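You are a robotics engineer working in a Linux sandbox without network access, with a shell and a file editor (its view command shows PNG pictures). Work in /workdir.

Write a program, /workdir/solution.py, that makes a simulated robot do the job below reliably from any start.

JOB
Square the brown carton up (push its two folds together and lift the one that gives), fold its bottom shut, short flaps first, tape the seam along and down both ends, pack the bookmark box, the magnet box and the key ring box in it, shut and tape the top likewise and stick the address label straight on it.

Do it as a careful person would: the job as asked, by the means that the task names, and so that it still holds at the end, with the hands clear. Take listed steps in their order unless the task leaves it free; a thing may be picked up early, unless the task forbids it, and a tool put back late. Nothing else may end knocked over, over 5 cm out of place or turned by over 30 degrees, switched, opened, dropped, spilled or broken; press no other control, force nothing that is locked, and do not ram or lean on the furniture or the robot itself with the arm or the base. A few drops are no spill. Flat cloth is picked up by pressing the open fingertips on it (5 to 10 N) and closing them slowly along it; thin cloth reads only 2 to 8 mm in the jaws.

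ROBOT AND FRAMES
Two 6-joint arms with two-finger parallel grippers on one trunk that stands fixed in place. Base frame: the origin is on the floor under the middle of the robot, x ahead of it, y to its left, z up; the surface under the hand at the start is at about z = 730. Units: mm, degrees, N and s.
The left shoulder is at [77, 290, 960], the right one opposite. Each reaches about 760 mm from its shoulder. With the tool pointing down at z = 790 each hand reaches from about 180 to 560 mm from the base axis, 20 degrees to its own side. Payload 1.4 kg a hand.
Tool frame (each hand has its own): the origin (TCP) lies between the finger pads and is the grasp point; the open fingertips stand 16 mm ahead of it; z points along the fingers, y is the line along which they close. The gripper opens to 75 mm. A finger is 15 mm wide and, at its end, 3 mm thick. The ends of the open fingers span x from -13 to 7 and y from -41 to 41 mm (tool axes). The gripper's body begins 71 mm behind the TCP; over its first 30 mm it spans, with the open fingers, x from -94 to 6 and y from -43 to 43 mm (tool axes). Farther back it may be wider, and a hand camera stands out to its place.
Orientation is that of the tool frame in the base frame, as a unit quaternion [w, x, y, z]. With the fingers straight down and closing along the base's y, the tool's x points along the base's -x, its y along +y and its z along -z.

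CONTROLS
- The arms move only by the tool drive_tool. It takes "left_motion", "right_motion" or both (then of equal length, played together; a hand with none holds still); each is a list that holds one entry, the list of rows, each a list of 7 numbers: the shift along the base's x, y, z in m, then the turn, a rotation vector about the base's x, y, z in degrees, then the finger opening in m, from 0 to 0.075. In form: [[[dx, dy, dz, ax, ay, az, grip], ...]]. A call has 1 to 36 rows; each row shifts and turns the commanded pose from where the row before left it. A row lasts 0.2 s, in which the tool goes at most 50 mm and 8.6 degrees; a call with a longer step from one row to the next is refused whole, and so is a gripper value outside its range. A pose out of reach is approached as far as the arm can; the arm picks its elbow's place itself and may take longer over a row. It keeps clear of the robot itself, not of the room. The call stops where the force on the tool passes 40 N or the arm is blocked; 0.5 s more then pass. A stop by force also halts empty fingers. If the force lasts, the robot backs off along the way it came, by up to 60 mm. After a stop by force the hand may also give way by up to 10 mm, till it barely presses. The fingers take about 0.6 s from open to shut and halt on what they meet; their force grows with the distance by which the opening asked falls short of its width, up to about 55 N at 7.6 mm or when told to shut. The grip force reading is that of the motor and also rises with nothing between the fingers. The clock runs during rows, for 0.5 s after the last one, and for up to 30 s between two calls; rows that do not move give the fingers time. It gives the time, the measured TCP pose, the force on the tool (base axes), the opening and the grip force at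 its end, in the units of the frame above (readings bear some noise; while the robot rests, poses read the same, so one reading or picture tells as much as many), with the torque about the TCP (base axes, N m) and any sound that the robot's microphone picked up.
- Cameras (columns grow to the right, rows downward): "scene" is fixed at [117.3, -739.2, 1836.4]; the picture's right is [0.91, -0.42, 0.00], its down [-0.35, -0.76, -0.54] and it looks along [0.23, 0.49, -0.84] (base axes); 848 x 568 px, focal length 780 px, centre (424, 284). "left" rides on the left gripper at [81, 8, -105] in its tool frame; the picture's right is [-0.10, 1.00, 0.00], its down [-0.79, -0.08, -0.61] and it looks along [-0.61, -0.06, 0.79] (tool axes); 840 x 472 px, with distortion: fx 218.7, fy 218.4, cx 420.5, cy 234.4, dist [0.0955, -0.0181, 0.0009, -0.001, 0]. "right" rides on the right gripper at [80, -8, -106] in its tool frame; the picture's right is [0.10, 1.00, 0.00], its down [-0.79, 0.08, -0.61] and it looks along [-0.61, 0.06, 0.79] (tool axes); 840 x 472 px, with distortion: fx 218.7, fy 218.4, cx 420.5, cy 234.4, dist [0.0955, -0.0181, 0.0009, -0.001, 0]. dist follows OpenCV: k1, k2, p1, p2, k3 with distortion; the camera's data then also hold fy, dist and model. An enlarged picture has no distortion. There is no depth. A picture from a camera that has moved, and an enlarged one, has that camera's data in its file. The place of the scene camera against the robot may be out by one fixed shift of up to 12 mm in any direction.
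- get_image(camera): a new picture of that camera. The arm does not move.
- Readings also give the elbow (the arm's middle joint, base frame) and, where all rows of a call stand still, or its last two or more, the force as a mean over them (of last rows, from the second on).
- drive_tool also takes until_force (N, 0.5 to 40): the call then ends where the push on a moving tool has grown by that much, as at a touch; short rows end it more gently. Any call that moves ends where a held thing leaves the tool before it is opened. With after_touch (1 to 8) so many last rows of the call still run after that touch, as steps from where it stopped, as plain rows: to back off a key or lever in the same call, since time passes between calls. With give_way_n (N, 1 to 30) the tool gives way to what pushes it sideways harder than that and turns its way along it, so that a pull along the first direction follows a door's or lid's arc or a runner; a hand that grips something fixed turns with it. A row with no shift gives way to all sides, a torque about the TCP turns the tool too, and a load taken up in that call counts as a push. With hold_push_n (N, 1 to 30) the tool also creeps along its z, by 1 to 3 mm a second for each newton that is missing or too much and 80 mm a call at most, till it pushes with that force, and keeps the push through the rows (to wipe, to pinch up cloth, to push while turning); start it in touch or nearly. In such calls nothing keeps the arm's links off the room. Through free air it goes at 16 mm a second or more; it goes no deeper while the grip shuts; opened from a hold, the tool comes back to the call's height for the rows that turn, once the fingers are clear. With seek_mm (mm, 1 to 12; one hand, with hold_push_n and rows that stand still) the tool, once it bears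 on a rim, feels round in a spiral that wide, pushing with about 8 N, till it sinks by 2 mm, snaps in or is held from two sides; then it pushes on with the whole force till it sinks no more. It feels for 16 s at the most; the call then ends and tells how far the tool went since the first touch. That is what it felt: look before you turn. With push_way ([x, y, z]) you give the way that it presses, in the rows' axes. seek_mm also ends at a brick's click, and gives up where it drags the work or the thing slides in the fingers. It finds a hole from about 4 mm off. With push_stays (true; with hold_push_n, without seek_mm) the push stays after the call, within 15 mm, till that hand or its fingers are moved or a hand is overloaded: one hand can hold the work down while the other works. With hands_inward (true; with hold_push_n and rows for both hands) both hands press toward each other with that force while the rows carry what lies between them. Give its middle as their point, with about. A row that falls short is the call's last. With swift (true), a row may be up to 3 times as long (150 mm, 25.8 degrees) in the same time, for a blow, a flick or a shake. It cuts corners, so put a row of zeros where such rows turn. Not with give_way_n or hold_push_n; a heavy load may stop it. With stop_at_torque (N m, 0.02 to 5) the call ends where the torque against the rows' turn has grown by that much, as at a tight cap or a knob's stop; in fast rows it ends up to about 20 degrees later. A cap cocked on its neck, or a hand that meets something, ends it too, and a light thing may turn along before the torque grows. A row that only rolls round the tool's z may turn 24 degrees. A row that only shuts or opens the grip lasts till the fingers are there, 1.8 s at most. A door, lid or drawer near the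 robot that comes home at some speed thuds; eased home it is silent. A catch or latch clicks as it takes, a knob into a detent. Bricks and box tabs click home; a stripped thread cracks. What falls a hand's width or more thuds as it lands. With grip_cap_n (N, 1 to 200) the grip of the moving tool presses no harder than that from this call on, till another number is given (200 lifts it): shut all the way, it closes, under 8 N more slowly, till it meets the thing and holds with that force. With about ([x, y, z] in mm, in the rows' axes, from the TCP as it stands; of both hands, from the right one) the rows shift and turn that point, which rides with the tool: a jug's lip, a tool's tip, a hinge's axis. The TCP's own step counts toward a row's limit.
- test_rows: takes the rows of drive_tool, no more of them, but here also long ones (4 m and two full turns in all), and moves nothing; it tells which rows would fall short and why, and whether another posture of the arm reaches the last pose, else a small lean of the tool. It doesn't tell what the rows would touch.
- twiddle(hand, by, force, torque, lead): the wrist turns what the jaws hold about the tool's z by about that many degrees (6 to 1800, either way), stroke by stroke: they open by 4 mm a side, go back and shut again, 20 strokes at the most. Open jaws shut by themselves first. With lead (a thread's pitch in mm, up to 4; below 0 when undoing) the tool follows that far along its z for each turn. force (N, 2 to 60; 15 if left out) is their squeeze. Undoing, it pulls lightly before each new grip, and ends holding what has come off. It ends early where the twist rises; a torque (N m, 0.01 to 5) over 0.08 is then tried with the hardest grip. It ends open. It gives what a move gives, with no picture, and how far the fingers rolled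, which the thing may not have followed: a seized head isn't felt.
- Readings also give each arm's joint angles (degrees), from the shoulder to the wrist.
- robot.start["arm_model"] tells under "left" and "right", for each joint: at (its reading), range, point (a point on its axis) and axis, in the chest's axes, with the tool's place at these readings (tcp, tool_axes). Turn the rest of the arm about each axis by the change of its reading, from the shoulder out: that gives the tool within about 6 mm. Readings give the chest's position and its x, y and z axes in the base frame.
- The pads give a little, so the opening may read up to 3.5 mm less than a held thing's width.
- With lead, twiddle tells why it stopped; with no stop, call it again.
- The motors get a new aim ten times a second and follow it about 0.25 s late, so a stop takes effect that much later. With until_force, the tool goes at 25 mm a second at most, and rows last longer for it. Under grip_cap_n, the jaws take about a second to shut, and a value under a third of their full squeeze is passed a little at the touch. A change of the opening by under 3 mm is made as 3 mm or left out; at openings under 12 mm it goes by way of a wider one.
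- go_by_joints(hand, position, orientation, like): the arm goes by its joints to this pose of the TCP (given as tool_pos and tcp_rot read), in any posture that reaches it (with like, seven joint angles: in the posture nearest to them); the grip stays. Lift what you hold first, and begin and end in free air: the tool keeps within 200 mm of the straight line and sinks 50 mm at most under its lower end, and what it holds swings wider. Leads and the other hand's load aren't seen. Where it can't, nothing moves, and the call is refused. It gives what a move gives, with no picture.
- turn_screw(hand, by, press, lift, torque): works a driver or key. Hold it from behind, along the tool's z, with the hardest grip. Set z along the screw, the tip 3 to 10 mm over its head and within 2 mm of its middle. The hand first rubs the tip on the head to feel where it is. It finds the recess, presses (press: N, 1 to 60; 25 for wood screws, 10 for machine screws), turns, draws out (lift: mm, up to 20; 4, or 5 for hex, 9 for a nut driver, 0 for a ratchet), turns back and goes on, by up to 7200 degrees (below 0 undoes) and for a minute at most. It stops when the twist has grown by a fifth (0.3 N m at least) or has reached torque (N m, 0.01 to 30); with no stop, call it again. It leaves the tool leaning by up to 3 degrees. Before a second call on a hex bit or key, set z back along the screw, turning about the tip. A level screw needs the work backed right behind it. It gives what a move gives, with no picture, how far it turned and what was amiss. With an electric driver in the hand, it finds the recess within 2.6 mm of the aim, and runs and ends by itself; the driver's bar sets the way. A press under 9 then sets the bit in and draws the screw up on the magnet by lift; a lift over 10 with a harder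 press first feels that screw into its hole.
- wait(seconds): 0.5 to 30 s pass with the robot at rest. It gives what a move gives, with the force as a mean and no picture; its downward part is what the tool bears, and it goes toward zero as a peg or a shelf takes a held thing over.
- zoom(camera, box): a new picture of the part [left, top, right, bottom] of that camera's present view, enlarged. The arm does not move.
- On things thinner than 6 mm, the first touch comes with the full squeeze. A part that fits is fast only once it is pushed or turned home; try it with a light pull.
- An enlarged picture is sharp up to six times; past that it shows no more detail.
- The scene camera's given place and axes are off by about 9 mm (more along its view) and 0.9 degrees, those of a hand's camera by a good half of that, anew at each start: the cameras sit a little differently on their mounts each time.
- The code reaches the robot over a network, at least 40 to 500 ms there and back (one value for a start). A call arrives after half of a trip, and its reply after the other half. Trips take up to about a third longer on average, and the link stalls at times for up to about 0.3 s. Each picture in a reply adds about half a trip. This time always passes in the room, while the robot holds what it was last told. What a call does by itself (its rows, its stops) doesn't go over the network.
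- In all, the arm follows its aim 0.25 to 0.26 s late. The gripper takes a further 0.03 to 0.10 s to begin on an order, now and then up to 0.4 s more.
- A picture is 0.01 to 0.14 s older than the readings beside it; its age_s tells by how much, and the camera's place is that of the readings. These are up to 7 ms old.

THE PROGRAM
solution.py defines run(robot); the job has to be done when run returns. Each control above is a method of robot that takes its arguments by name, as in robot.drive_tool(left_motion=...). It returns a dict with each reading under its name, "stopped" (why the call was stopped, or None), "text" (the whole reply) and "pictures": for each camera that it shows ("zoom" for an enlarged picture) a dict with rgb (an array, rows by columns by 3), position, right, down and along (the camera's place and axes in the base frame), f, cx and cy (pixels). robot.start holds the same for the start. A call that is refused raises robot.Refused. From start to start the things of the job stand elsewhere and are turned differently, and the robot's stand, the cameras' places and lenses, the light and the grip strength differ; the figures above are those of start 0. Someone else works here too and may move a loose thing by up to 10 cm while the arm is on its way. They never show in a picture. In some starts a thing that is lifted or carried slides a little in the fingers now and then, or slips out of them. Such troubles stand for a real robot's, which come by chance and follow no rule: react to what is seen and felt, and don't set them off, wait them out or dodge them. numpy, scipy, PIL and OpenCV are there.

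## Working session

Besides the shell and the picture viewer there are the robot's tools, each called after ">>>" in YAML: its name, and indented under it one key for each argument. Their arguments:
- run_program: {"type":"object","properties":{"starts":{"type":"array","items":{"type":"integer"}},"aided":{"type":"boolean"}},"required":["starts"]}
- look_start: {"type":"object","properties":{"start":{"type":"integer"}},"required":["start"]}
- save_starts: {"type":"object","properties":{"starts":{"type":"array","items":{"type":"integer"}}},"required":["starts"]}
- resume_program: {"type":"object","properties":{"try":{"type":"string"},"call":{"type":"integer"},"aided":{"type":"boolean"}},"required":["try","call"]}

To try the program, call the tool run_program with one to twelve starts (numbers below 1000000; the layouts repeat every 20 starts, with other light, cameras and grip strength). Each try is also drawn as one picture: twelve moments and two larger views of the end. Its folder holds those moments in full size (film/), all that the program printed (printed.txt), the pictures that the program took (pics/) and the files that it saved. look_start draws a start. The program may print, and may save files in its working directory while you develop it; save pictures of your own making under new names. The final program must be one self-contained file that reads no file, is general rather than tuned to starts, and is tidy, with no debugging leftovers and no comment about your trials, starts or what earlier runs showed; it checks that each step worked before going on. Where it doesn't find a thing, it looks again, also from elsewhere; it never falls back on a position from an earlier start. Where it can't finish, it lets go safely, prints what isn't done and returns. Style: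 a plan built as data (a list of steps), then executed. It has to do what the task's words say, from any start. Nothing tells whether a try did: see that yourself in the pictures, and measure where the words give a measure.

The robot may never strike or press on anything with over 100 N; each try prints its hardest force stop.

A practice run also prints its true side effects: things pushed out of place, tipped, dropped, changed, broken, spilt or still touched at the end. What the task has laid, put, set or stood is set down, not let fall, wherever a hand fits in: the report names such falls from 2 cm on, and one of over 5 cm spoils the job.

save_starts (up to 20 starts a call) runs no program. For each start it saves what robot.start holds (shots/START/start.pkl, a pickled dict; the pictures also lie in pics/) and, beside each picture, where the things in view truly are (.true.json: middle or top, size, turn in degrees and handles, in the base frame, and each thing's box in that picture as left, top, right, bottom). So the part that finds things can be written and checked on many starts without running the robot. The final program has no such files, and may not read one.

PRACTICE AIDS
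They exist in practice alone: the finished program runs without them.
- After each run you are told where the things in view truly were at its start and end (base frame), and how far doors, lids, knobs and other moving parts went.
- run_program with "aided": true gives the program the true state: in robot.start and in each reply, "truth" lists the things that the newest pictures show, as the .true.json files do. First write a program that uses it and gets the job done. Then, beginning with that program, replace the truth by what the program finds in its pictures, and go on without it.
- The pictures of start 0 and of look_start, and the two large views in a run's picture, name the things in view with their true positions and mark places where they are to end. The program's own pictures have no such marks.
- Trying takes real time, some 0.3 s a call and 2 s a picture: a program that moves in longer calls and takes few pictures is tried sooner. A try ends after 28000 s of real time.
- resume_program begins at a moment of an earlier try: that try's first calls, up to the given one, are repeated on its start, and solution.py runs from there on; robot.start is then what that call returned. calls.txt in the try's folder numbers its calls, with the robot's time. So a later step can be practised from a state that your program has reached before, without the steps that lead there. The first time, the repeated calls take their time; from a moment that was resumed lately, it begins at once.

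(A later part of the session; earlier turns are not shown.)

View /workdir/w/a.png

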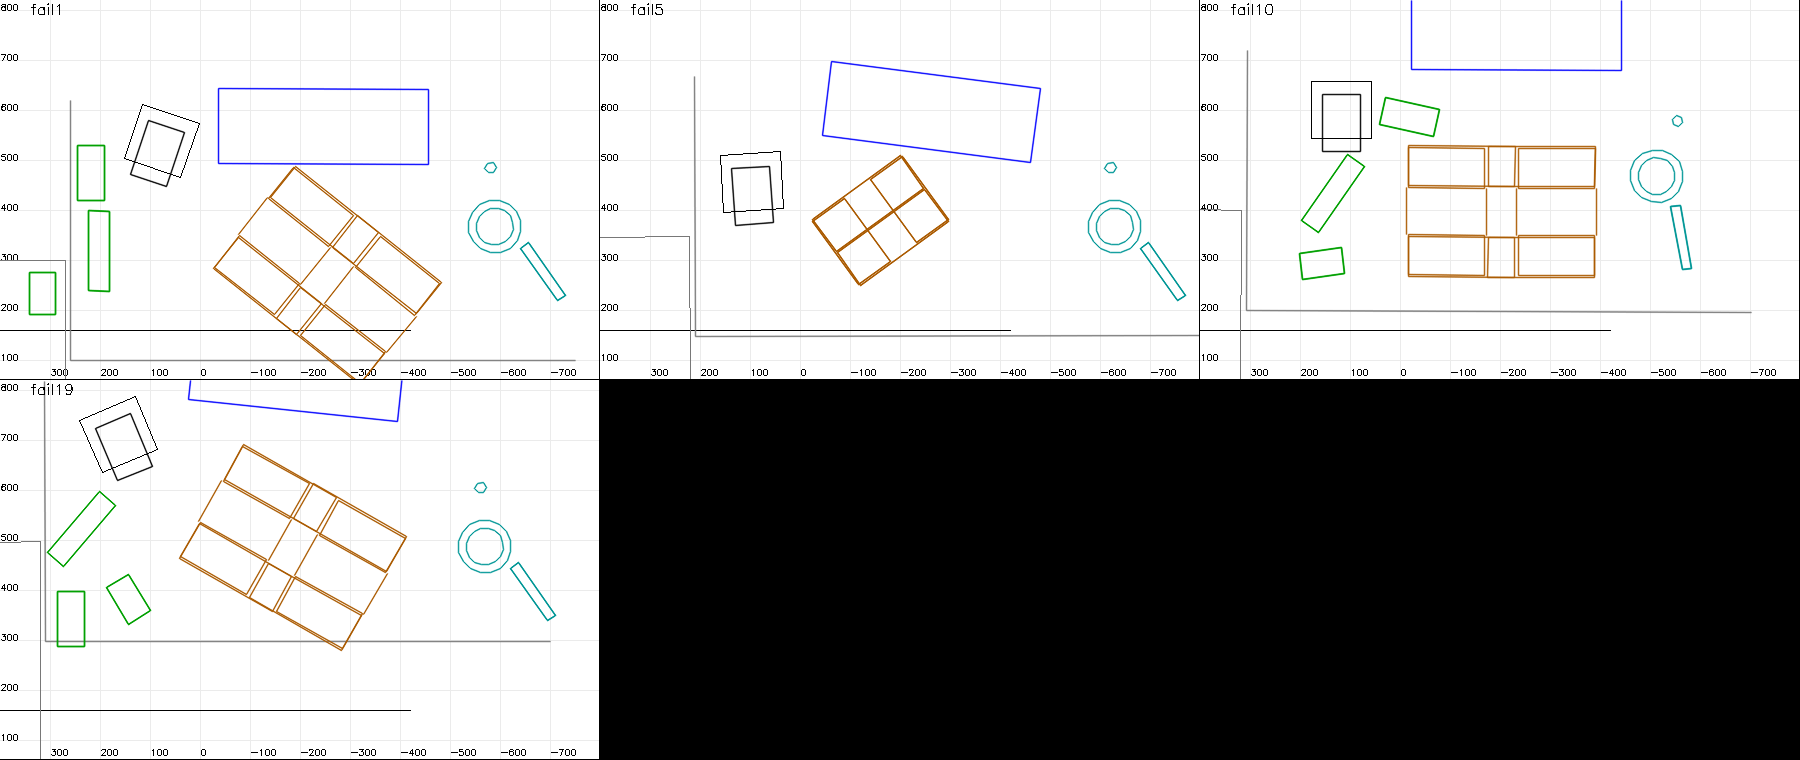

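```bash
cd /workdir/dev; cat ../fin/i_fold.py ../fin/j_tape.py
```

```text
# ---------------------------------------------------------------- folding the flaps

SHEAR_PEAK, SHORT_PEAK = 140, 137  # card springs back: so far are the walls and the short flaps bent


def short_pinch(carton, lift=0.0, grip=0.0):
    """Both hands on the short flaps of the upright carton."""
    return {hand: Aim(carton.on_flap(hand, 0, 58, 10 * SIDE[hand]) + lift * UP, leaning(carton.yaw + carton.shear - 90, 30), grip)
            for hand in HANDS}


def over_shorts(carton):
    return {hand: replace(aim.back(50), rotation=ry(-8) @ aim.rotation) for hand, aim in short_pinch(carton, 15, 75.0).items()}


def short_push(carton, angle, lift, up=0):
    """The fingers of both hands on the short flaps. At first their slanting edges bear down too, which steadies the carton."""
    tilt, lean = np.interp(angle, (0, 22, 45), (8, 19, 30)), np.interp(angle, (22, 60), (20, 12))
    return {hand: tip_at(carton.on_flap(hand, angle, 60, -6 * SIDE[hand], lift) + up * UP,
                         rz(carton.yaw) @ ry(-lean) @ leaning(-90 * SIDE[hand], tilt)) for hand in HANDS}


def bent(carton, shear):
    """The carton at another shear, turned so that both hands have an easy reach."""
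    return replace(carton, shear=shear).placed(carton.centre, carton.yaw - 0.6 * (shear - 90))


def folding_ease(job, carton, floor):
    moments = [over_shorts(carton), short_pinch(carton), short_push(carton, 0, 40, 45), short_push(carton, 0, 40), short_push(carton, SHORT_PEAK, 3)]
    places = [carton] + [bent(carton, SHEAR_PEAK)] * (carton.under < 45)
    return carton_ease(job, moments + [short_pinch(place, 8) for place in places[1:]], places, floor)


def folding_place(job):
    square = replace(job.carton, shear=90.0)
    spots = nearest_first(both_ways(20, 3), both_ways(25, 3), both_ways(8, 1))
    return choose((square.placed(vec(380 + x, -80 + y, 0), yaw) for x, y, yaw in spots),
                  lambda place, floor: folding_ease(job, place, floor), "fold the short flaps", enough=20)


def carry(job, target, peak=None):
    """Takes the upright carton to the target by its short flaps, on the way bending it to a peak shear."""
    rig = job.rig
    job.approach(CARTON, over_shorts(job.carton), ["shear", *SIDES])
    rig.settle(*HANDS)
    rig.move(short_pinch(job.carton, 0, 75.0), speed=15)
    rig.grip(HANDS, 0.0)
    way = [job.carton, *between(job.carton, target, 2)]
    if peak:
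        way += [bent(target, shear) for shear in (90 + (peak - 90) * share for share in (0.5, 1, 0.5))] + [target]
    rig.move(*(short_pinch(place, 8) for place in way), speed=15)
    rig.move(short_pinch(target), speed=5)
    job.carton = target
    rig.grip(HANDS, 70.0)
    rig.move(over_shorts(target), loose=True)
    if not job.glance(CARTON, HANDS, SIDES, {"shear": 18}):
        job.find(CARTON, LEFT, SIDES, {"shear": 30})


def set_square(job):
    """Sets the upright carton before the robot, bending it until it stays square."""
    peak = SHEAR_PEAK
    for _ in range(3):
        carry(job, folding_place(job), peak)
        if abs(job.carton.shear - 90) < 5:
            return
        peak = SHEAR_PEAK if job.carton.shear < 90 else 165 - job.carton.shear
    raise Trouble("the carton does not stay square")


def fold_shorts(job):
    """Folds both short flaps in, so far that they stay nearly flat."""
    rig, job.sealed = job.rig, False
    if abs(job.carton.shear - 90) > 8:
        set_square(job)
    job.approach(CARTON, short_push(job.carton, 0, 40, 45), ["shear", *SIDES])
    carton = job.carton
    rig.settle(*HANDS)
    rig.move(short_push(carton, 0, 40), short_push(carton, 0, 20))
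    rig.move(*(short_push(carton, angle, 3) for angle in (10, 22, 35)), speed=8, loose=True)
    job.carton = carton.folded(left=35, right=35)
    if not job.glance(CARTON, HANDS, ["shear", *SIDES]) or abs(job.carton.shear - 90) > 12:
        rig.move(short_push(carton, 0, 40), short_push(carton, 0, 40, 45), loose=True)
        job.carton = carton
        raise Trouble("the carton gives way instead of its flaps")
    rig.move(*(short_push(carton, angle, 3) for angle in np.linspace(45, SHORT_PEAK, 9)), speed=8, loose=True)
    rig.move(short_push(carton, 90, 5), short_push(carton, 70, 5), short_push(carton, 70, 5, 75), speed=10, loose=True)
    job.carton = carton.folded(left=72, right=72)
    if not job.glance(CARTON, HANDS, ["shear", *SIDES]):
        job.find(CARTON, LEFT, ["shear", "far", "near"], {"left": 72, "right": 72})
    if min(map(job.carton.flap, HANDS)) < 55:
        raise Trouble("the short flaps have not stayed in")


def long_pinch(carton, side, angle, grip=0.0, lift=0.0):
    """The left hand on the left end of a long flap; on the far one it lies low, to pass beside the near one."""
    sign, tilt = (1, 76 if carton.under < 45 else 70) if side == "far" else (-1, 58)
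    return Aim(carton.on_flap(side, angle, 58, 88 * sign, lift), carton.rotation @ ry(-sign * angle) @ leaning(-90, tilt), grip)


def far_peak(carton):
    """How far the left hand can take the far flap."""
    return 70 if carton.under < 45 else 62


def shorts_hold(carton, up=0):
    """The open right hand with a fingertip on each short flap."""
    return tip_at(carton.at(-35 - 0.15 * max(0, up - 40), 0, 42 + up), carton.rotation @ leaning(0, 15 + max(0, up - 40) / 9), 75.0)


def far_press(carton, angle, lift, force=0.0):
    """The right fingertips on the far flap, near its right end, which leaves room for the left hand."""
    c, s = cos_sin(angle)
    rotation = carton.rotation @ ry(-np.interp(angle, (70, 90), (22, 14))) @ leaning(-90)
    return tip_at(carton.on_flap("far", angle, 56, -80, lift), rotation).pushing(carton.rotation @ (-force * c, 0, -force * s))


def near_press(carton, angle, lift, force=0.0):
    """The left hand with one fingertip on the near flap; when that is flat, the other is on the far flap."""
    c, s = cos_sin(angle)
    aim = tip_at(carton.on_flap("near", angle, 66, -72, lift) + 22 * carton.rotation[:, 0], carton.rotation @ leaning(-90, 40), 40.0)
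    return aim.pushing(carton.rotation @ (force * c, 0, -force * s))


def long_moments(carton):
    peak = far_peak(carton)
    pinches = [long_pinch(carton, side, angle, 30.0).back(back) for side, angle, back in
               (("far", 0, 0), ("far", peak, 0), ("far", peak, 55), ("near", 0, 70), ("near", 68, 0), ("near", 38, 55))]
    others = [shorts_hold(carton, 125), shorts_hold(carton), far_press(carton, peak, 5).up(65), far_press(carton, 90, 2)]
    return [{LEFT: aim} for aim in pinches + [near_press(carton, 36, 20).up(45)]] + [{RIGHT: aim} for aim in others]


def pinch_long(job, side, leeway=18):
    rig = job.rig
    job.approach(CARTON, {LEFT: long_pinch(job.carton, side, job.carton.flap(side), 50.0).back(70)}, SIDES, leeway)
    aim = long_pinch(job.carton, side, job.carton.flap(side), 50.0)
    rig.move({LEFT: aim.back(55)})
    rig.settle(LEFT)
    rig.move({LEFT: aim}, speed=15)
    rig.grip([LEFT], 0.0)
    if rig[LEFT].gap() < 1.5:
        raise Trouble(f"the {side} flap is not between the fingers")


def bend_long(job, carton, side, *angles):
    least = job.carton.flap(side)
    job.rig.move(*({LEFT: long_pinch(carton, side, max(angle, least))} for angle in angles), turn=5)
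    job.carton = job.carton.folded(**{side: angles[-1]})


def leave_long(job, opening):
    job.rig.grip([LEFT], opening)
    job.rig.move({LEFT: job.rig[LEFT].aim.back(55)}, loose=True)


def draw_by_far_flap(job, place):
    job.park(RIGHT)
    pinch_long(job, "far")
    way = between(job.carton, place, 5)
    job.rig.move(*({LEFT: long_pinch(stage, "far", job.carton.flap("far"))} for stage in way), speed=12, turn=4)
    job.carton = job.carton.placed(place.centre, place.yaw)


def bend_far(job, place):
    """Draws the carton to its place and bends the far flap over the short ones, until the right hand can take it over."""
    rig, peak = job.rig, far_peak(place)
    draw_by_far_flap(job, place)
    rig.travel({RIGHT: shorts_hold(job.carton, 125)})
    if rig[LEFT].gap() < 1.5:
        raise Trouble("the far flap has slipped from the fingers")
    job.glance(CARTON, HANDS, ["shear", "left", "right"])
    carton = job.carton
    rig.move({RIGHT: shorts_hold(carton, 40)})
    rig.settle(RIGHT)
    rig.move({RIGHT: shorts_hold(carton)}, speed=10)
    bend_long(job, place, "far", 10, 20, 30, 42)
    rig.move({RIGHT: shorts_hold(carton, 115)}, {LEFT: long_pinch(place, "far", 54)},
             {LEFT: long_pinch(place, "far", peak), RIGHT: far_press(carton, peak, 5).up(65)},
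             {RIGHT: far_press(carton, peak, 5).up(10)}, loose=True)
    rig.move({RIGHT: far_press(carton, peak, 2)}, {RIGHT: far_press(carton, peak, 2, 4)}, speed=5, loose=True)
    rig.grip([LEFT], 22.0)
    opened = [long_pinch(place, "far", peak, 22 + 2 * lift, lift) for lift in (5, 10)]
    rig.move(*({LEFT: aim} for aim in (*opened, opened[-1].back(50))), loose=True)
    job.carton = carton.folded(far=peak, left=88, right=88)


def catch_far(job):
    """Brings the right hand onto a far flap that has been bent before."""
    if taping_ease(job, job.carton, 2) <= 2:
        draw_by_far_flap(job, taping_place(job))
        leave_long(job, 30.0)
    job.park(LEFT)
    job.approach(CARTON, {RIGHT: far_press(job.carton, job.carton.flap("far"), 5).up(60)}, ["far", "near"])
    job.rig.settle(RIGHT)
    job.rig.move({RIGHT: far_press(job.carton, job.carton.flap("far"), 5).up(10)})


def press_far(job):
    rig, carton = job.rig, job.carton
    way = [far_press(carton, angle, 2, np.interp(angle, (55, 68, 90), (0, 4, 7))) for angle in np.linspace(carton.flap("far"), 90, 5)]
    rig.move(*({RIGHT: aim} for aim in (*way[1:], far_press(carton, 90, 2, 12))), speed=8)
    job.carton = carton.folded(far=90, left=90, right=90)
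    if rig[RIGHT].here().point[2] > carton.at(0, 0, 62)[2]:
        raise Trouble("the far flap does not go down")


def bend_near(job):
    pinch_long(job, "near", leeway=35)
    bend_long(job, job.carton, "near", 10, 20, 30, 42, 54, 68, 54, 38)
    leave_long(job, 34.0)
    job.carton = job.carton.folded(near=30)


def press_near(job):
    """Presses the near flap down. The left hand takes over both long flaps."""
    rig = job.rig
    first = max(36, job.carton.flap("near"))
    job.approach(CARTON, {LEFT: near_press(job.carton, first, 20).up(45)}, ["near"], leeway=35)
    carton = job.carton
    rig.move({LEFT: near_press(carton, first, 20).up(15)})
    rig.settle(LEFT)
    way = [near_press(carton, angle, 2, np.interp(angle, (36, 90), (0, 6))) for angle in np.linspace(first, 90, 5)]
    rig.move(*({LEFT: aim} for aim in way), speed=8, loose=True)
    for force in (9, 12):
        rig[LEFT].correct(0.9, UP)
        rig.move({LEFT: near_press(carton, 90, 4, force)}, speed=4, loose=True)
    job.carton = carton.folded(near=90)
    across, _, height = (rig[LEFT].here().point - rig[LEFT].aim.point) @ carton.rotation
    if abs(across) > 12 or height > 8:
        raise Trouble("the near flap does not go down")
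    rig.move({RIGHT: rig[RIGHT].aim.up(3)}, {RIGHT: rig[RIGHT].aim.up(70)}, speed=12)


def fold_longs(job):
    """Folds both long flaps down where the carton can be taped, and keeps the left hand on them."""
    if job.carton.flap("far") > 40:
        catch_far(job)
    else:
        bend_far(job, taping_place(job))
    press_far(job)
    if job.carton.flap("near") < 25:
        bend_near(job)
    press_near(job)
    job.rig.travel({RIGHT: shorts_hold(job.carton, 125).moved(job.carton.rotation @ (-20, -120, 0))})
    if not job.glance(CARTON, HANDS, ["shear", "far", "near"]) or min(job.carton.flap("far"), job.carton.flap("near")) < 78:
        raise Trouble("the long flaps are not held down")
    job.holding = True


# ---------------------------------------------------------------- taping

GUN_UPRIGHT = rz(-90) @ np.array([[0, 1, 0], [0, 0, -1], [-1, 0, 0]])
Stop = namedtuple("Stop", "along height pitch against force", defaults=(None, 0.0))
Stop.__doc__ = "A place of the gun's roller along the seam and over the top, the gun's pitch, and what it bears on."
RIGHT_END, TOP, LEFT_END = (0, 1, 0), (0, 0, -1), (0, -1, 0)
BESIDE = Stop(-200, 30, 5)
SET_ON = [Stop(-165, -30, 5), Stop(-150, -42, 2), Stop(-135, -42, 2)]
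UP_THE_END = [Stop(-128, -42, 2, RIGHT_END), *(Stop(-125, height, 2, RIGHT_END, 7) for height in (-42, -26, -10))]
OVER_THE_EDGE = [Stop(-125, height, min(5 + 2 * height, 28), RIGHT_END, 3.5) for height in range(0, 31, 5)]
FIRST_HALF = [Stop(along, 11.5, pitch, TOP, 7) for along, pitch in ((-85, 28), (-55, 21), (-20, 13), (15, 10))]
SECOND_HALF = [Stop(along, 11.5, pitch, TOP, 7) for along, pitch in ((40, 20), (62, 30), (84, 40), (100, 48))]
DOWN_THE_END = [Stop(116, 11.5, 50, TOP, 5), Stop(138, 11.5, 50, TOP, 4), Stop(138, -2, 50), Stop(135, -14, 50),
                *(Stop(125, height, 50, LEFT_END, 6) for height in (-14, -28, -44)), Stop(140, -44, 50, LEFT_END)]
TEAR_OFF = [Stop(along, -42, pitch) for along, pitch in
            ((160, 45), (175, 35), (190, 25), (200, 20), (210, 15), (220, 10), (230, 10), (240, 10))] + [Stop(240, 40, 10)]


def roller_aim(held, carton, stop):
    """The aim that brings the gun, as it lies in the hand, to a stop."""
    rotation = carton.rotation @ GUN_UPRIGHT @ rz(stop.pitch)
    gun = Gun(carton.at(0, stop.along, 52.7 + stop.height) - rotation @ GUN_ROLLER, rotation)
    return replace(held.aim_for(gun), at=held.at(*GUN_ROLLER), push=stop.force * carton.rotation @ (stop.against or NO_PUSH))


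def anchor(carton, up=0, out=0):
    """The left fingertips on the far flap, where they keep the carton from sliding."""
    return tip_at(carton.at(56 + 55 * out, -15 + 45 * out, 55.7 + up), carton.rotation @ leaning(-120, 60))


def taping_ease(job, carton, floor):
    held = job.things[GUN].seen_from(working_grasp(job.things[GUN]))
    stops = (BESIDE, SET_ON[1], UP_THE_END[-1], SECOND_HALF[-1], DOWN_THE_END[1], DOWN_THE_END[-1], *TEAR_OFF[-2:])
    moments = [{RIGHT: roller_aim(held, carton, stop), "cargo": {RIGHT: held}} for stop in stops]
    moments += [{LEFT: aim} for aim in (near_press(carton, 90, 5), anchor(carton, 37, 1), anchor(carton, 70))]
    moments.append({LEFT: anchor(carton), RIGHT: roller_aim(held, carton, DOWN_THE_END[3]), "cargo": {RIGHT: held}})
    return min(job.rig.ease(moments, [CARTON, GUN], floor), carton_ease(job, long_moments(carton), between(job.carton, carton, 2), floor))


def taping_place(job):
    spots = nearest_first(both_ways(15, 3), both_ways(20, 3), both_ways(5, 2))
    return choose((job.carton.placed(vec(410 + x, -100 + y, 0), 46 + yaw) for x, y, yaw in spots),
                  partial(taping_ease, job), "tape the carton", enough=16)


def roll(job, stops):
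    """Takes the gun through the stops, at each making up for what it is off, except against the carton."""
    arm = job.rig[RIGHT]
    for stop in stops:
        job.rig.move({RIGHT: roller_aim(arm.cargo, job.carton, stop)}, speed=8, turn=4)
        if norm(arm.here().point - arm.aim.point) > 28:
            raise Trouble("the tape gun has caught on something")
        arm.correct(0.7, job.carton.rotation @ (stop.against or NO_PUSH))


def climb(job):
    """Raises the roller, which bears on the right end, until it rolls over the edge onto the top."""
    arm = job.rig[RIGHT]
    for stop in OVER_THE_EDGE:
        job.rig.move({RIGHT: roller_aim(arm.cargo, job.carton, stop)}, speed=6, turn=3)
        if (arm.here().point - arm.aim.point) @ job.carton.rotation[:, 1] > 14:
            return
    raise Trouble("the tape gun's roller does not get over the edge")


def lay_tape(job):
    """Runs one strip up the right end, along the seam and down the left end, and tears it off."""
    rig, carton = job.rig, job.carton
    job.holding = False
    rig.move({LEFT: rig[LEFT].aim.pushing(carton.rotation @ (0, -2, -15))})
    rig.heard.clear()
    roll(job, SET_ON + UP_THE_END)
    climb(job)
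    roll(job, FIRST_HALF)
    clear = rig[LEFT].aim.up(30)
    rig.move({LEFT: rig[LEFT].aim.up(0)}, speed=4, loose=True)
    rig.move({LEFT: clear}, {LEFT: clear.moved(carton.rotation @ (70, 20, 15))}, {LEFT: anchor(carton, 37, 1)}, loose=True)
    roll(job, SECOND_HALF)
    rig.move({LEFT: anchor(carton, 27)}, {LEFT: anchor(carton, 3)})
    rig.move({LEFT: anchor(carton).pushing(carton.rotation @ (0, 1.5, -16))}, speed=5)
    roll(job, DOWN_THE_END)
    rig.move({LEFT: anchor(carton, 70)})
    job.park(LEFT)
    job.carton = replace(carton.folded(**dict.fromkeys(SIDES, 90)), taped=True)
    job.sealed = "snap" not in rig.heard
    roll(job, TEAR_OFF)


def view_ends(job):
    """Looks at the carton from both ends of its seam, and gives the two views."""
    carton, views = job.carton, []
    for hand, eye, target in ((LEFT, (-20, 240, 220), (0, 90, 20)), (RIGHT, (-160, -250, 130), (60, -150, 0))):
        job.park(OTHER[hand])
        views.append(job.view_from(hand, carton.at(*eye), carton.at(*target)))
    if not job.accept(CARTON, locate(carton, views, job.screens(CARTON), {"x": 21, "y": 21, "yaw": 12}, ["shear"])):
        job.find(CARTON, RIGHT, afresh=True)
        if displacement(carton, job.carton) > 30:
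            raise Moved("the carton has moved")
    return views


def hold_flaps(job):
    """Brings the left hand back onto the long flaps, whether a faulty strip keeps them down or not."""
    view_ends(job)
    if not job.carton.taped:
        return fold_longs(job)
    job.park(RIGHT)
    job.rig.travel({LEFT: near_press(job.carton, 90, 80)})
    job.rig.move({LEFT: near_press(job.carton, 90, 20)})
    job.rig.settle(LEFT)
    job.rig.move({LEFT: near_press(job.carton, 90, 4)}, {LEFT: near_press(job.carton, 90, 4, 12)}, speed=4)
    job.holding = True


def tape(job):
    rig = job.rig
    if not job.sealed:
        if not job.holding:
            hold_flaps(job)
        ready_gun(job)
        pick_gun(job, working_grasp)
        rig.move({RIGHT: rig[RIGHT].aim.up(90)}, speed=15)
        rig.travel({RIGHT: roller_aim(rig[RIGHT].cargo, job.carton, BESIDE)}, speed=30)
        rig.settle(RIGHT)
        job.sight_load(RIGHT, HANDS)
        lay_tape(job)
        put_back(job, RIGHT)


def bare(carton, views, face, spots):
    """How many of the spots on a face are seen to look no different from the card on either side of them."""
    points = np.array([[carton.at(*spot) + across * carton.rotation[:, 0] for spot in spots] for across in (7, -7, 45, -45)])
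    contrast = np.full(len(spots), -np.inf)
    for view in views:
        colours, valid = view.sample(view.colours(), points)
        valid = valid.all(0) & (unit(view.centre - points[0]) @ carton.rotation @ face < -0.2)
        difference = np.linalg.norm((colours[:2] - colours[2:].mean(0)) * (0.25, 1, 0.4), axis=-1).min(0)
        contrast[valid] = np.maximum(contrast, difference)[valid]
    return int((np.isfinite(contrast) & (contrast < 0.04)).sum())


def check_tape(job):
    """Looks at the strip. Where part of it is missing, the seam is taped again."""
    tape(job)
    views = view_ends(job)
    faces = {"top": (TOP, [(0, along, 52.7) for along in range(-96, 97, 6)]),
             **{f"{hand} end": (face, [(0, 113.4 * SIDE[hand], height) for height in range(40, 15, -4)])
                for hand, face in ((LEFT, LEFT_END), (RIGHT, RIGHT_END))}}
    missing = [name for name, face in faces.items() if bare(job.carton, views, *face) > 1]
    if missing or not job.carton.taped:
        job.sealed = False
        raise Trouble(f"tape is missing on the {' and the '.join(missing or ['flaps'])}")
```

```bash
cd /workdir/dev; cat ../fin/k_turn.py ../fin/l_pack.py ../fin/m_label.py
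```

```text
# ---------------------------------------------------------------- turning the carton over

def best_tool(job, usual, moments, floor=-math.inf, enough=12):
    """Of the tool orientations round a usual heading, tilt and roll: the one that suits the moments, and the margin."""
    tools = (leaning(*np.add(usual, change)) for change in nearest_first(both_ways(20, 2), both_ways(10, 1), both_ways(30, 1)))
    return best(tools, lambda tool, low: job.rig.ease(moments(tool), [CARTON], max(low, floor)), enough)


def steering_tip(carton, hand, tool, off=0, along=70):
    """The fingertips on a long wall: off its middle they turn the carton to the left."""
    return tip_at(carton.at(SIDE[hand] * (86.4 + off), SIDE[hand] * along, 15), tool)


def steering_tools(job, target, floor=-math.inf):
    def moments(hand, tool):
        return [{hand: steering_tip(job.carton, hand, tool, 25).up(60)},
                *({hand: steering_tip(place, hand, tool, 0, along), "at": place} for place, along in
                  ((job.carton, 70), (turned, 70), (turned, 0), (target, 0)))]
    turned = job.carton.placed(job.carton.centre, target.yaw)
    return {hand: best_tool(job, usual, partial(moments, hand), floor) for hand, usual in ((LEFT, (-100, 50, -150)), (RIGHT, (80, 40, 150)))}


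def steer(job, target):
    """Turns the upright carton between two fingertips, then slides it between them."""
    rig, tools = job.rig, steering_tools(job, target)

    def tips(place, off=0, up=0, along=70):
        return {hand: steering_tip(place, hand, tools[hand][0], off, along).up(up) for hand in HANDS}

    job.approach(CARTON, tips(job.carton, 25, 60))
    rig.move(tips(job.carton, 25))
    rig.settle(*HANDS)
    turned = job.carton.placed(job.carton.centre, target.yaw)
    rig.move(*(tips(place) for place in [job.carton, *between(job.carton, turned, 4)]), speed=8)
    rig.move(tips(turned, 14), tips(turned, 14, 0, 0), speed=15)
    rig.move(tips(turned, -7, 0, 0), tips(target, -7, 0, 0), tips(target, 4, 0, 0), speed=8)
    job.carton = target
    rig.move(tips(target, 25, 0, 0), tips(target, 25, 60, 0))
    if not job.glance(CARTON, HANDS, spans={"x": 21, "y": 21, "yaw": 12}):
        job.find(CARTON, RIGHT)


def tipped(carton, angle):
    """The carton, standing on its flaps, tipped about the lower edge of the near one."""
    rotation = carton.rotation @ ry(-angle)
    return replace(carton, centre=carton.at(-83.4, 0, -131) + rotation @ (83.4, 0, 131), rotation=rotation)


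def lying(carton):
    """The carton once it has been tipped onto its near wall, with its open end as the one to be worked on."""
    return Carton(tipped(carton, 90).centre, rz(carton.yaw + 180) @ ry(-90), under=90.0).resting()


def tipping_push(carton, tool, angle, off=0):
    return tip_at(tipped(carton, angle).at(86.4 + off, 0, 37), tool)


def foot_stop(carton, tool, off=0):
    return tip_at(carton.at(-88.4 - off, 0, -123), tool)


def receiver(carton, angle, back=0):
    """The right fingers under the upper edge of the near wall."""
    rotation = sideways(carton.yaw - 15, np.interp(angle, (70, 85), (15, 30)), 1)
    point = tipped(carton, angle).at(-83.4, 0, 53) + (22 - back) * rotation[:, 2] - 6 * UP
    return tip_at(at_height(point, max(point[2], TABLE_Z + 7)), rotation)


def tipping_tools(job, carton, floor=-math.inf):
    def pushes(tool):
        return [{LEFT: tipping_push(carton, tool, angle), "at": tipped(carton, angle)} for angle in (0, 20, 40)]

    def stops(tool):
        return [{RIGHT: foot_stop(carton, tool), "at": tipped(carton, 20)}, {RIGHT: foot_stop(carton, tool, 40).up(60)}]

    return {LEFT: best_tool(job, (-80, 50, -90), pushes, floor), RIGHT: best_tool(job, (60, 60, 90), stops, floor)}


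def packing_stands(carton):
    spots = nearest_first(both_ways(20, 2), both_ways(20, 2), both_ways(10, 1))
    upright = Carton(vec(0, 0, 0), np.eye(3), under=carton.under).resting()
    return [upright.placed(vec(400 + x, -200 + y, 0), yaw - 165) for x, y, yaw in spots]


def second_raisings(job, carton, count=12):
    stands = [stand for stand in packing_stands(carton) if job.space(stand, CARTON) > 25][:count]
    pinches = nearest_first((-30, 0, -60), (30, 45, 15), (20, 28, 35))
    return (raising(carton, stand, along, skew, dip, -1) for stand in stands for along, skew, dip in pinches)


def turning_ease(job, carton, floor):
    moments = [{RIGHT: receiver(carton, angle, back)} for angle, back in ((44, 40), (44, 0), (70, 0), (85, 0), (85, 45))]
    least = carton_ease(job, moments, [tipped(carton, angle) for angle in (0, 45, 90)], floor)
    for tools in (tipping_tools, steering_tools):
        if least > floor:
            least = min(least, *(margin for _, margin in tools(job, carton, floor).values()))
    if least > floor:
        ways = second_raisings(job, lying(carton), 1)
        least = min(least, best(ways, lambda way, low: raising_ease(job, way, max(low, floor)), least)[1])
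    return least


def set_sideways(job):
    """Turns the carton until it can be tipped to the right."""
    job.find(CARTON, RIGHT)
    spots = nearest_first(both_ways(15, 2), both_ways(20, 2), both_ways(6, 1))
    target = choose((job.carton.placed(vec(400 + x, -50 + y, 0), 78 + yaw) for x, y, yaw in spots),
                    partial(turning_ease, job), "turn the carton over", enough=10, least=-2)
    for _ in range(3):
        if abs(wrap(job.carton.yaw - target.yaw)) < 7 and norm(job.carton.centre - target.centre) < 25:
            return
        steer(job, target)


def tip_over(job):
    """Tips the carton with the left hand and lowers it onto its side with the right."""
    rig = job.rig
    (push_tool, _), (stop_tool, _) = tipping_tools(job, job.carton).values()
    job.approach(CARTON, {LEFT: tipping_push(job.carton, push_tool, 0, 25), RIGHT: foot_stop(job.carton, stop_tool, 40).up(60)})
    carton = job.carton
    push, stop = partial(tipping_push, carton, push_tool), partial(foot_stop, carton, stop_tool)
    rig.move({LEFT: push(0, 20), RIGHT: stop(20).up(6)})
    rig.settle(*HANDS)
    rig.move({RIGHT: stop()}, speed=8)
    rig.move(*({LEFT: push(angle)} for angle in range(0, 21, 5)), speed=6)
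    rig.move({RIGHT: stop(20).back(70)}, {RIGHT: receiver(carton, 44, 40)})
    rig.settle(RIGHT)
    rig.move({RIGHT: receiver(carton, 44)}, speed=15)
    rig.move(*({LEFT: push(angle)} for angle in range(25, 41, 5)), speed=6)
    rig.move({LEFT: push(40, 30)})
    rig.move(*({RIGHT: receiver(carton, angle)} for angle in range(50, 86, 5)), speed=8)
    rig.move({RIGHT: receiver(carton, 85, 45)}, speed=5)
    job.carton = lying(carton)
    rig.move({RIGHT: rig[RIGHT].aim.up(100)})
    job.find(CARTON, LEFT, SIDES, {"x": 21, "y": 21, "yaw": 12})


def stand_on_bottom(job):
    if not job.carton.upright:
        raise_carton(job, LEFT, partial(second_raisings, job))
        job.carton = job.carton.turned_about()
    job.park(LEFT)
    job.find(CARTON, RIGHT, SIDES, {"x": 21, "y": 21, "yaw": 12})


# ---------------------------------------------------------------- packing

Berth = namedtuple("Berth", "across along end lean")
Berth.__doc__ = """A box's place on the carton's floor, the end of the carton that the fingers point to, and
their lean across it, which keeps the wrist off the far flap."""
BERTHS = {"bookmark box": Berth(-33, 0, 1, 0), "magnet box": Berth(38, -45, -1, 14), "key ring box": Berth(38, 58, 1, 14)}
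CARTON_FLOOR = -47


def packing_grasp(name):
    """The box is held off its middle, so that the gripper stays in the middle of the carton."""
    berth = BERTHS[name]
    return Grasp(15, 22 - berth.along * berth.end, 0, 0, BOXES[name][0][2] - 23)


def berthed(carton, name, up=0):
    """A box in its berth; or, leaning, above it and nearer the carton's middle."""
    berth, size = BERTHS[name], BOXES[name][0]
    across, lean = berth.across * np.interp(up, (40, 100), (1, 0.5)), berth.lean * (up > 0)
    height = CARTON_FLOOR + size[2] / 2 + size[1] / 2 * abs(cos_sin(lean)[1]) + up
    return Box(carton.at(across, berth.along, height), carton.rotation @ ry(-lean) @ rz(90 * berth.end), size)


def lies_in(carton, box):
    across, along, height = (box.centre - carton.centre) @ carton.rotation
    return abs(across) < 75 and abs(along) < 105 and height < 35


def facing_right_hand(box):
    """The box, seen so that its x points away from the right shoulder."""
    return box.placed(box.centre, wrap(box.yaw, heading(box.centre - SHOULDER[RIGHT]), 180))


def handing_ease(job, name, box, floor):
    box = facing_right_hand(box)
    least = grasp_ease(job, RIGHT, name, box, packing_grasp(name), floor)
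    return min(least, job.rig.ease([{RIGHT: box_aim(box, packing_grasp(name)).up(130)}], [name], floor))


def hand_over(job, name):
    """Has the left hand lay a box where the right hand can take it, unless it lies there."""
    if handing_ease(job, name, job.things[name], 8) > 8:
        return
    spots = nearest_first(both_ways(25, 3), both_ways(20, 3), (0, 25, 50))
    places = (job.things[name].laid(job.things["table"], vec(350 + x, y, 0), yaw) for x, y, yaw in spots)
    places = list(itertools.islice((place for place in places if job.space(place, name) > 22 and handing_ease(job, name, place, 14) > 14), 12))
    move, margin = best_move(job, LEFT, name, [place.placed(place.centre, place.yaw + flip) for place in places for flip in (0, 180)])
    if margin < 2:
        raise Trouble(f"the {name} can't be taken where it lies")
    move_box(job, LEFT, name, *move)


def lower_into_carton(job, name):
    """Takes the box that the right hand holds down into its berth, lets go of it and comes out again."""
    rig, arm = job.rig, job.rig[RIGHT]

    def over(up, grip=0.0):
        return {RIGHT: held.aim_for(berthed(job.carton, name, up), grip)}

    held = arm.cargo
    job.approach(CARTON, over(200), SIDES)
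    job.sight_load(RIGHT, [RIGHT], ("pitch", "turn"))
    held = arm.cargo
    rig.move(over(200))
    rig.settle(RIGHT)
    if not rig.move(over(100), over(40), speed=5, touch=8):
        rig.settle(RIGHT)
        rig.move(over(3), speed=4, touch=6)
    height = arm.here().tcp[2] - over(1)[RIGHT].tcp[2]
    way_out = [up for up in (40, 100, 190) if up > height] or [200]
    if height > 36:
        rig.move(*map(over, way_out), speed=14)
        raise Trouble(f"something stopped the {name} on its way into the carton")
    job.leave(RIGHT, berthed(job.carton, name))
    opening = held.size[1] + 9
    rig.grip([RIGHT], opening)
    rig.move(*(over(up, opening) for up in way_out), speed=14, loose=True)


def pack(job, name):
    if not lies_in(job.carton, job.things[name]):
        hand_over(job, name)
        job.park(LEFT)
        job.things[name] = facing_right_hand(job.things[name])
        pick_box(job, RIGHT, name, packing_grasp(name))
        lower_into_carton(job, name)
    if not job.glance(name, [RIGHT], ["z", "pitch"], {"x": 14, "y": 14}):
        job.find(name, RIGHT)
    if not lies_in(job.carton, job.things[name]):
        raise Trouble(f"the {name} is not in the carton")
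    del job.things[name]


def bring_before(job):
    """Sets the packed carton before the robot."""
    carry(job, folding_place(job))


# ---------------------------------------------------------------- the label

LABEL_PINCH = vec(-3, 0, 16)  # in the tool frame
LABEL_ACROSS = 38  # from the seam to the label's middle
Hold = namedtuple("Hold", "skew dip side")


def label_pinch(feeder, hold, depth):
    """The left fingers above and below the label's free end, so deep over it."""
    rotation = sideways(feeder.yaw + hold.skew, hold.dip, hold.side)
    point = feeder.at(20 - LABEL_HALF[0], 0, 0) + (depth - 20) * rz(feeder.yaw + hold.skew)[:, 0]
    return tip_at(point, rotation, 26.0, LABEL_PINCH)


def label_lay(carton, hold, along, up):
    rotation = sideways(carton.yaw - 90 + hold.skew, hold.dip + 5, hold.side)
    return tip_at(carton.at(LABEL_ACROSS, along, 52.7 + up), rotation, 0.0, LABEL_PINCH)


def dab(carton, tool, along, up=0, across=0):
    return tip_at(carton.at(LABEL_ACROSS + across, along, 52.7 + up), tool)


def dabbing_tool(job, hold, floor=-math.inf):
    def moments(tool):
        return [{RIGHT: dab(job.carton, tool, -60, 70)}, {RIGHT: dab(job.carton, tool, 42, 0, 20)},
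                {RIGHT: dab(job.carton, tool, -15), LEFT: label_lay(job.carton, hold, 37, 8)}]
    return best_tool(job, (job.carton.yaw + 30, 25, -30), moments, floor)


def peeling(feeder, hold):
    aim = label_pinch(feeder, hold, 20).gripping(0.0)
    return [aim.moved(feeder.rotation @ (-back, 0, up)) for back, up in ((20, 5), (60, 15), (100, 35), (125, 70))]


def label_hold(job, floor=-math.inf):
    """The way of holding the label that suits both the feeder and the carton, and the margin."""
    feeder, carton = job.things[FEEDER], job.carton

    def score(hold, low):
        taking = [label_pinch(feeder, hold, -35), label_pinch(feeder, hold, 20), *peeling(feeder, hold)]
        least = job.rig.ease([{LEFT: aim} for aim in taking], [FEEDER], max(low, floor))
        if least > max(low, floor):
            laying = [label_lay(carton, hold, along, up) for along, up in ((28, 85), (37, 8), (82, 8), (150, 50))]
            least = min(least, 4 + job.rig.ease([{LEFT: aim, "at": carton} for aim in laying], [CARTON]))
        return least

    return best((Hold(*values) for values in nearest_first(both_ways(12, 3), (15, 22), (1, -1))), score, 12)


def make_way(job):
    """Slides the shut carton to where the label can be fetched and stuck on, unless it stands there."""
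    job.find(FEEDER, LEFT)
    job.find(CARTON, RIGHT)

    def score(place, floor):
        if job.space(place, CARTON) < min(15, job.space(job.carton, CARTON)) or not slide_way(job, place):
            return -5
        with job.supposing(CARTON, place):
            hold, least = label_hold(job, floor)
            return min(least, dabbing_tool(job, hold, floor)[1]) if least > floor else least

    for _ in range(3):
        if score(job.carton, 5) > 5:
            return
        moves = nearest_first(both_ways(25, 3), range(0, -200, -25), both_ways(12, 3))
        drag(job, choose((job.carton.placed(job.carton.centre + (x, y, 0), job.carton.yaw + yaw) for x, y, yaw in moves),
                         score, "fetch the label", enough=11.9))


def take_label(job):
    rig = job.rig
    job.park(RIGHT)
    hold = label_hold(job)[0]
    job.approach(FEEDER, {LEFT: label_pinch(job.things[FEEDER], hold, -35).up(25)})
    feeder = job.things[FEEDER]
    rig.move({LEFT: label_pinch(feeder, hold, -25)})
    rig.settle(LEFT)
    rig.move({LEFT: label_pinch(feeder, hold, 20)}, speed=10)
    rig.settle(LEFT)
    rig.grip([LEFT], 0.0)
    rig.move(*({LEFT: aim} for aim in peeling(feeder, hold)), speed=8)
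    rig[LEFT].cargo = Label(vec(-3, 0, 16) + (0, 0, 37), np.column_stack([UP, (1, 0, 0), (0, 1, 0)]))
    return hold


def stick_label(job):
    rig = job.rig
    make_way(job)
    hold = take_label(job)
    tool = dabbing_tool(job, hold)[0]
    job.approach(CARTON, {LEFT: label_lay(job.carton, hold, 28, 85), RIGHT: dab(job.carton, tool, -60, 70)})
    carton = job.carton
    finger = partial(dab, carton, tool)
    for along, up in ((28, 55), (34, 30), (37, 8)):
        rig.move({LEFT: label_lay(carton, hold, along, up)}, speed=6)
        rig.settle(LEFT)
    rig.move({RIGHT: finger(-40, 25)})
    rig.settle(RIGHT)
    for along in (-40, -15):
        rig.move({RIGHT: finger(along, 12)}, {RIGHT: finger(along).pushing(-7 * UP)}, speed=4)
    rig[LEFT].cargo = None
    rig.grip([LEFT], 14.0)
    rig.move({LEFT: label_lay(carton, hold, 82, 8).gripping(14.0)}, speed=5, loose=True)
    rig.move({LEFT: label_lay(carton, hold, 150, 50).gripping(14.0), RIGHT: finger(-15, 14)})
    for along, across in ((15, 0), (42, -20), (42, 20), (-42, 20), (-42, -20)):
        over = {RIGHT: finger(along, 14, across)}
        rig.move(over, speed=15)
        rig.move({RIGHT: finger(along, 0, across).pushing(-6 * UP)}, over, speed=5)
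    rig.move({RIGHT: finger(-40, 80)})
    job.park(*HANDS)
```

```bash
cd /workdir/dev; cat ../fin/d_things.py
```

```text
# ---------------------------------------------------------------- the things

def loop(*corners):
    return list(zip(corners, corners[1:] + corners[:1]))


def rectangle(x, y, half_x, half_y, z):
    return loop(*(vec(x + i * half_x, y + j * half_y, z) for i, j in ((1, 1), (1, -1), (-1, -1), (-1, 1))))


def circle(x, y, radius, z, parts=16):
    return loop(*(vec(x, y, z) + radius * rz(360 * k / parts)[:, 0] for k in range(parts)))


def cuboid(x, y, half_x, half_y, low, high):
    foot, top = rectangle(x, y, half_x, half_y, low), rectangle(x, y, half_x, half_y, high)
    return top + foot + [(a[0], b[0]) for a, b in zip(foot, top)]


@dataclass(frozen=True)
class Thing:
    """Something with a pose, edges to be seen and blocks to be kept clear of."""
    centre: np.ndarray
    rotation: np.ndarray
    spacing, weight, balance = 12, 0.0, (0, 0, 0)

    @property
    def yaw(self):
        return wrap(heading(self.rotation[:, 1]) - 90)

    def at(self, x, y, z):
        return self.centre + self.rotation @ (x, y, z)

    def placed(self, spot, yaw):
        return replace(self, centre=at_height(spot, self.centre[2]), rotation=rz(yaw - self.yaw) @ self.rotation)

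    def seen_from(self, aim):
        """The thing in the frame of a tool."""
        return replace(self, centre=(self.centre - aim.tcp) @ aim.rotation, rotation=aim.rotation.T @ self.rotation)

    def carried(self, aim):
        """A thing given in the frame of a tool, in the base frame."""
        return replace(self, centre=aim.tcp + aim.rotation @ self.centre, rotation=aim.rotation @ self.rotation)

    def aim_for(self, target, grip=0.0):
        """For a thing given in the frame of a tool: the aim that brings it to the target's pose."""
        rotation = target.rotation @ self.rotation.T
        return Aim(target.centre - rotation @ self.centre, rotation, grip)

    @cached_property
    def outline(self):
        """Points along all of its edges."""
        points = [np.linspace(a, b, 2 + int(norm(b - a) / 30)) for a, b in self.edges()]
        return np.vstack(points) @ self.rotation.T + self.centre

    @cached_property
    def bulk(self):
        return np.column_stack([self.outline, np.full(len(self.outline), 3)])

    def varied(self, name, amount):
            return replace(self, centre=self.centre + amount * np.eye(3)["xyz".index(name)])
        if name == "yaw":
            return replace(self, rotation=rz(amount) @ self.rotation)
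        return replace(self, rotation=self.rotation @ {"roll": rx, "pitch": ry, "turn": rz}[name](amount))

    def parts(self):
        return []

    def blocks(self):
        return [Block(self.at(*part.centre), self.rotation @ part.rotation, part.half) for part in self.parts()]

    def screens(self):
        """The blocks that hide what lies behind them."""
        return self.blocks()

    def edges(self):
        return []

    def sharp(self):
        """Which of the edges can be seen as such."""
        return np.ones(len(self.edges()), bool)


@dataclass(frozen=True)
class Unknown(Thing):
    """The space in which anything may stand before the robot has looked."""

    def parts(self):
        return [spanning((100, -900, 600), (1000, 330, 815)), spanning((-400, 330, 600), (1000, 1200, 880)),
                block(vec(490, -220, TABLE_Z) + ry(30) @ (60, 0, 150), ry(30), (60, 330, 160))]


@dataclass(frozen=True)
class Table(Thing):
    """Its origin is the near left corner of its top, beside which a higher desk ends. What is farther off gets a wide berth."""
    spacing = 30
    width = 1010

    def parts(self):
        return [spanning((0, -self.width, -40), (900, 0, 0)), spanning((-500, 10, -100), (200, 700, 30)),
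                spanning((-500, 230, -100), (900, 900, 130)),
                spanning((-300, -self.width - 600, -100), (900, -self.width - 90, 130))]

    def screens(self):
        return []

    def edges(self):
        return [(vec(0, 0, 0), vec(520, 0, 0)), (vec(0, 0, 0), vec(0, -self.width, 0))]

    def desk(self):
        return self.blocks()[1]

    def level(self, point):
        """The height of the top under a point."""
        x, y, _ = (point - self.centre) @ self.rotation
        return TABLE_Z + 30 * (x < 200 and y > 10)

    def overhang(self, points):
        """How far the outermost of the points lies beyond the near edge or a side edge."""
        local = (np.asarray(points) - self.centre) @ self.rotation
        return max(-local[:, 0].min(), local[:, 1].max(), -self.width - local[:, 1].min())


@dataclass(frozen=True)
class Plate(Thing):
    """The front of the plate on which the arms stand."""
    spacing = 20

    def edges(self):
        return [(vec(PLATE_FRONT, -380, z), vec(PLATE_FRONT, 380, z)) for z in PLATE_Z]


@dataclass(frozen=True)
class Leaflet(Thing):
    """Its origin is the middle of its lower edge."""
    spacing = 25

    def parts(self):
        return [block(ry(30) @ (5, 0, 153), ry(30), (5, 212, 155)), block(ry(30) @ (50, 0, 60), ry(30), (50, 212, 62)),
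                spanning((0, -210, -20), (195, 210, 1)), spanning((60, -210, 0), (195, 210, 90))]

    def edges(self):
        return [(ry(30) @ (0, *a), ry(30) @ (0, *b)) for a, b in loop((210, 3), (210, 303), (-210, 303), (-210, 3))]


@dataclass(frozen=True)
class Label(Thing):
    def edges(self):
        return rectangle(0, 0, *LABEL_HALF, 0)


@dataclass(frozen=True)
class Feeder(Label):
    """The label feeder. Its origin is the middle of the label, which sticks out toward -x."""

    def parts(self):
        return [spanning((-30, -60, -75), (84, 60, -3)), spanning((-57, -38, -3), (-30, 38, 0))]


@dataclass(frozen=True)
class Box(Thing):
    size: tuple = ()
    weight = 0.7

    @property
    def floor(self):
        return self.centre[2] - self.size[2] / 2

    def laid(self, table, spot, yaw):
        return Box(at_height(spot, table.level(spot) + self.size[2] / 2), rz(yaw), self.size)

    def parts(self):
        return [block((0, 0, 0), np.eye(3), vec(*self.size) / 2)]

    def edges(self):
        length, width, height = vec(*self.size) / 2
        return cuboid(0, 0, length, width, -height, height)


@dataclass(frozen=True)
class Gun(Thing):
    """The tape gun as it lies on its side, with x toward its nose."""
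    spacing, weight, balance = 9, 4.6, (20, -10, 0)

    @cached_property
    def bulk(self):
        return np.column_stack([GUN_BALLS[:, :3] @ self.rotation.T + self.centre, GUN_BALLS[:, 3]])

    def parts(self):
        roll = [block(GUN_HUB, rz(turn), (52, 22, 29)) for turn in (0, 45, 90, 135)]
        return roll + [block((-88.5, -17, 0), np.eye(3), (64.5, 11, 19)), block((118, -36, 0), rz(-35), (44, 16, 29))]

    def screens(self):
        return self.blocks()[4:5]

    def edges(self):
        return (circle(*GUN_HUB[:2], 37, 25) + circle(*GUN_HUB[:2], 53, 24)
                + cuboid(-88.5, -17, 64, 10, -17, 17) + circle(*GUN_ROLLER[:2], 11.5, 25, 6))


LABEL_HALF = (57, 38)
GUN_HUB, GUN_ROLLER = vec(41, 9.5, 0), vec(142, -51, 0)
GUN_BALLS = np.array([[*(GUN_HUB + 27 * rz(turn)[:, 0] + z * UP), 28] for turn in range(0, 360, 60) for z in (-6, 6)]
                     + [[x, y, z, 15] for x, y in ((142, -51), (125, -32), (105, -20)) for z in (-15, 15)]
                     + [[x, -17, 0, 18] for x in range(-135, -10, 25)])

FLAP = 80
FLAT_SHEAR = 3.0
SIDES = ("far", "left", "near", "right")


@dataclass(frozen=True)
class Carton(Thing):
    """The carton. Its z points to the end that is worked on, its y to the left along the seam.

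    shear is the angle between its walls (90 when square). flaps holds how far the four flaps at
    that end are folded in, under the same for all those at the other end, and taped whether
    the seam at that end is.
    """
    shear: float = 90.0
    flaps: tuple = (0.0, 0.0, 0.0, 0.0)
    under: float = 0.0
    taped: bool = False
    spacing = 16

    @property
    def upright(self):
        return bool(self.rotation[2, 2] > 0.5)

    def flap(self, side):
        return self.flaps[SIDES.index(side)]

    def folded(self, **angles):
        return replace(self, flaps=tuple(angles.get(side, angle) for side, angle in zip(SIDES, self.flaps)))

    def sprung(self):
        """The same carton with nothing holding its flaps down."""
        far, near = (angle * (0.57 if angle > 60 else 1) for angle in (self.flap("far"), self.flap("near")))
        shorts = {side: min(self.flap(side), 68 if far < 25 else 89) for side in HANDS}
        return replace(self.folded(far=far, near=near, **shorts), taped=False)

    def varied(self, name, amount):
        if name in SIDES:
            fixed = self.taped or (name == "near" and not self.upright)
            return self if fixed else self.folded(**{name: self.flap(name) + amount})
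        if name == "shear":
            return replace(self, shear=self.shear + amount) if self.upright else self.sheared(self.shear + amount)
        return super().varied(name, amount).resting() if name == "pitch" else super().varied(name, amount)

    def resting(self):
        """The same carton, set down on the table."""
        lowest = (np.reshape(self.edges(), (-1, 3)) @ self.rotation[2]).min()
        return replace(self, centre=at_height(self.centre, TABLE_Z - lowest + 1.7 * (self.under > 45 or not self.upright)))

    def left_fold(self):
        """Of the lying carton: the middle of the fold on its left that lies on the table."""
        return at_height(self.at(0, 110 + 80 * cos_sin(self.shear)[0], 0), TABLE_Z)

    def sheared(self, shear):
        """The lying carton at another shear, with its lower wall where it is."""
        other = replace(self, shear=shear).resting()
        return replace(other, centre=other.centre + self.left_fold() - other.left_fold())

    def turned_about(self):
        """The same carton, seen with its left and right exchanged."""
        return replace(self, rotation=self.rotation @ rz(180), flaps=self.flaps[2:] + self.flaps[:2])

    def wall(self, side):
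        """A wall's middle, its outward normal, the way along it, its half length and half height."""
        c, s = cos_sin(self.shear)
        sign = 1 if side in ("far", "left") else -1
        if side in ("far", "near"):
            return sign * vec(80 * s + 1.7, -80 * c, 0), sign * vec(1, 0, 0), sign * vec(0, 1, 0), 110 + 1.7 * s, 51
        along = vec(-80 * s - 1.7, 80 * c, 0)
        return sign * vec(0, 110 + 1.7 * s, 0), sign * vec(c, s, 0), sign * unit(along), norm(along), 47

    def flap_frame(self, side, angle=None, end=1):
        """The middle of a flap's hinge, and axes: out of the flap, along the hinge, up the flap."""
        middle, out, along, _, height = self.wall(side)
        c, s = cos_sin((self.flap(side) if end > 0 else self.under) if angle is None else angle)
        up = c * end * UP - s * out
        return middle + end * height * UP, np.column_stack([np.cross(along, up), along, up])

    def on_flap(self, side, angle, reach, along=0.0, lift=0.0):
        """A point of a flap folded by that angle: from its hinge, to its left, and off its outer face."""
        hinge, frame = self.flap_frame(side, angle)
        return self.at(*(hinge + frame @ (lift, along, reach)))

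    def parts(self):
        parts = []
        for side in SIDES:
            middle, _, along, half, height = self.wall(side)
            parts.append(block(middle, np.column_stack([np.cross(along, UP), along, UP]), (1.7, half, height)))
            for end in (1, -1):
                hinge, frame = self.flap_frame(side, end=end)
                parts.append(block(hinge + frame[:, 2] * FLAP / 2, frame, (1.7, half - 3.5, FLAP / 2)))
        return parts

    def edges(self):
        edges = []
        for side in SIDES:
            middle, _, along, half, _ = self.wall(side)
            edges.append((middle + half * along - 47 * UP, middle + half * along + 47 * UP))
            for end in (1, -1):
                hinge, frame = self.flap_frame(side, end=end)
                edges += loop(*(hinge + frame @ (0, k * (half - 3.5), reach)
                                for k, reach in ((1, 0), (-1, 0), (-1, FLAP), (1, FLAP))))
        return edges

    def sharp(self):
        sharp = []
        for side, angle in zip(SIDES, self.flaps):
            sharp.append(self.shear > 25 or side in ("left", "right"))
            for bend, taped in ((angle, self.taped), (self.under, self.under > 45)):
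                sharp += [bend > 25, True, not taped and (bend < 88 or side in ("far", "near")), True]
        return np.array(sharp)
```

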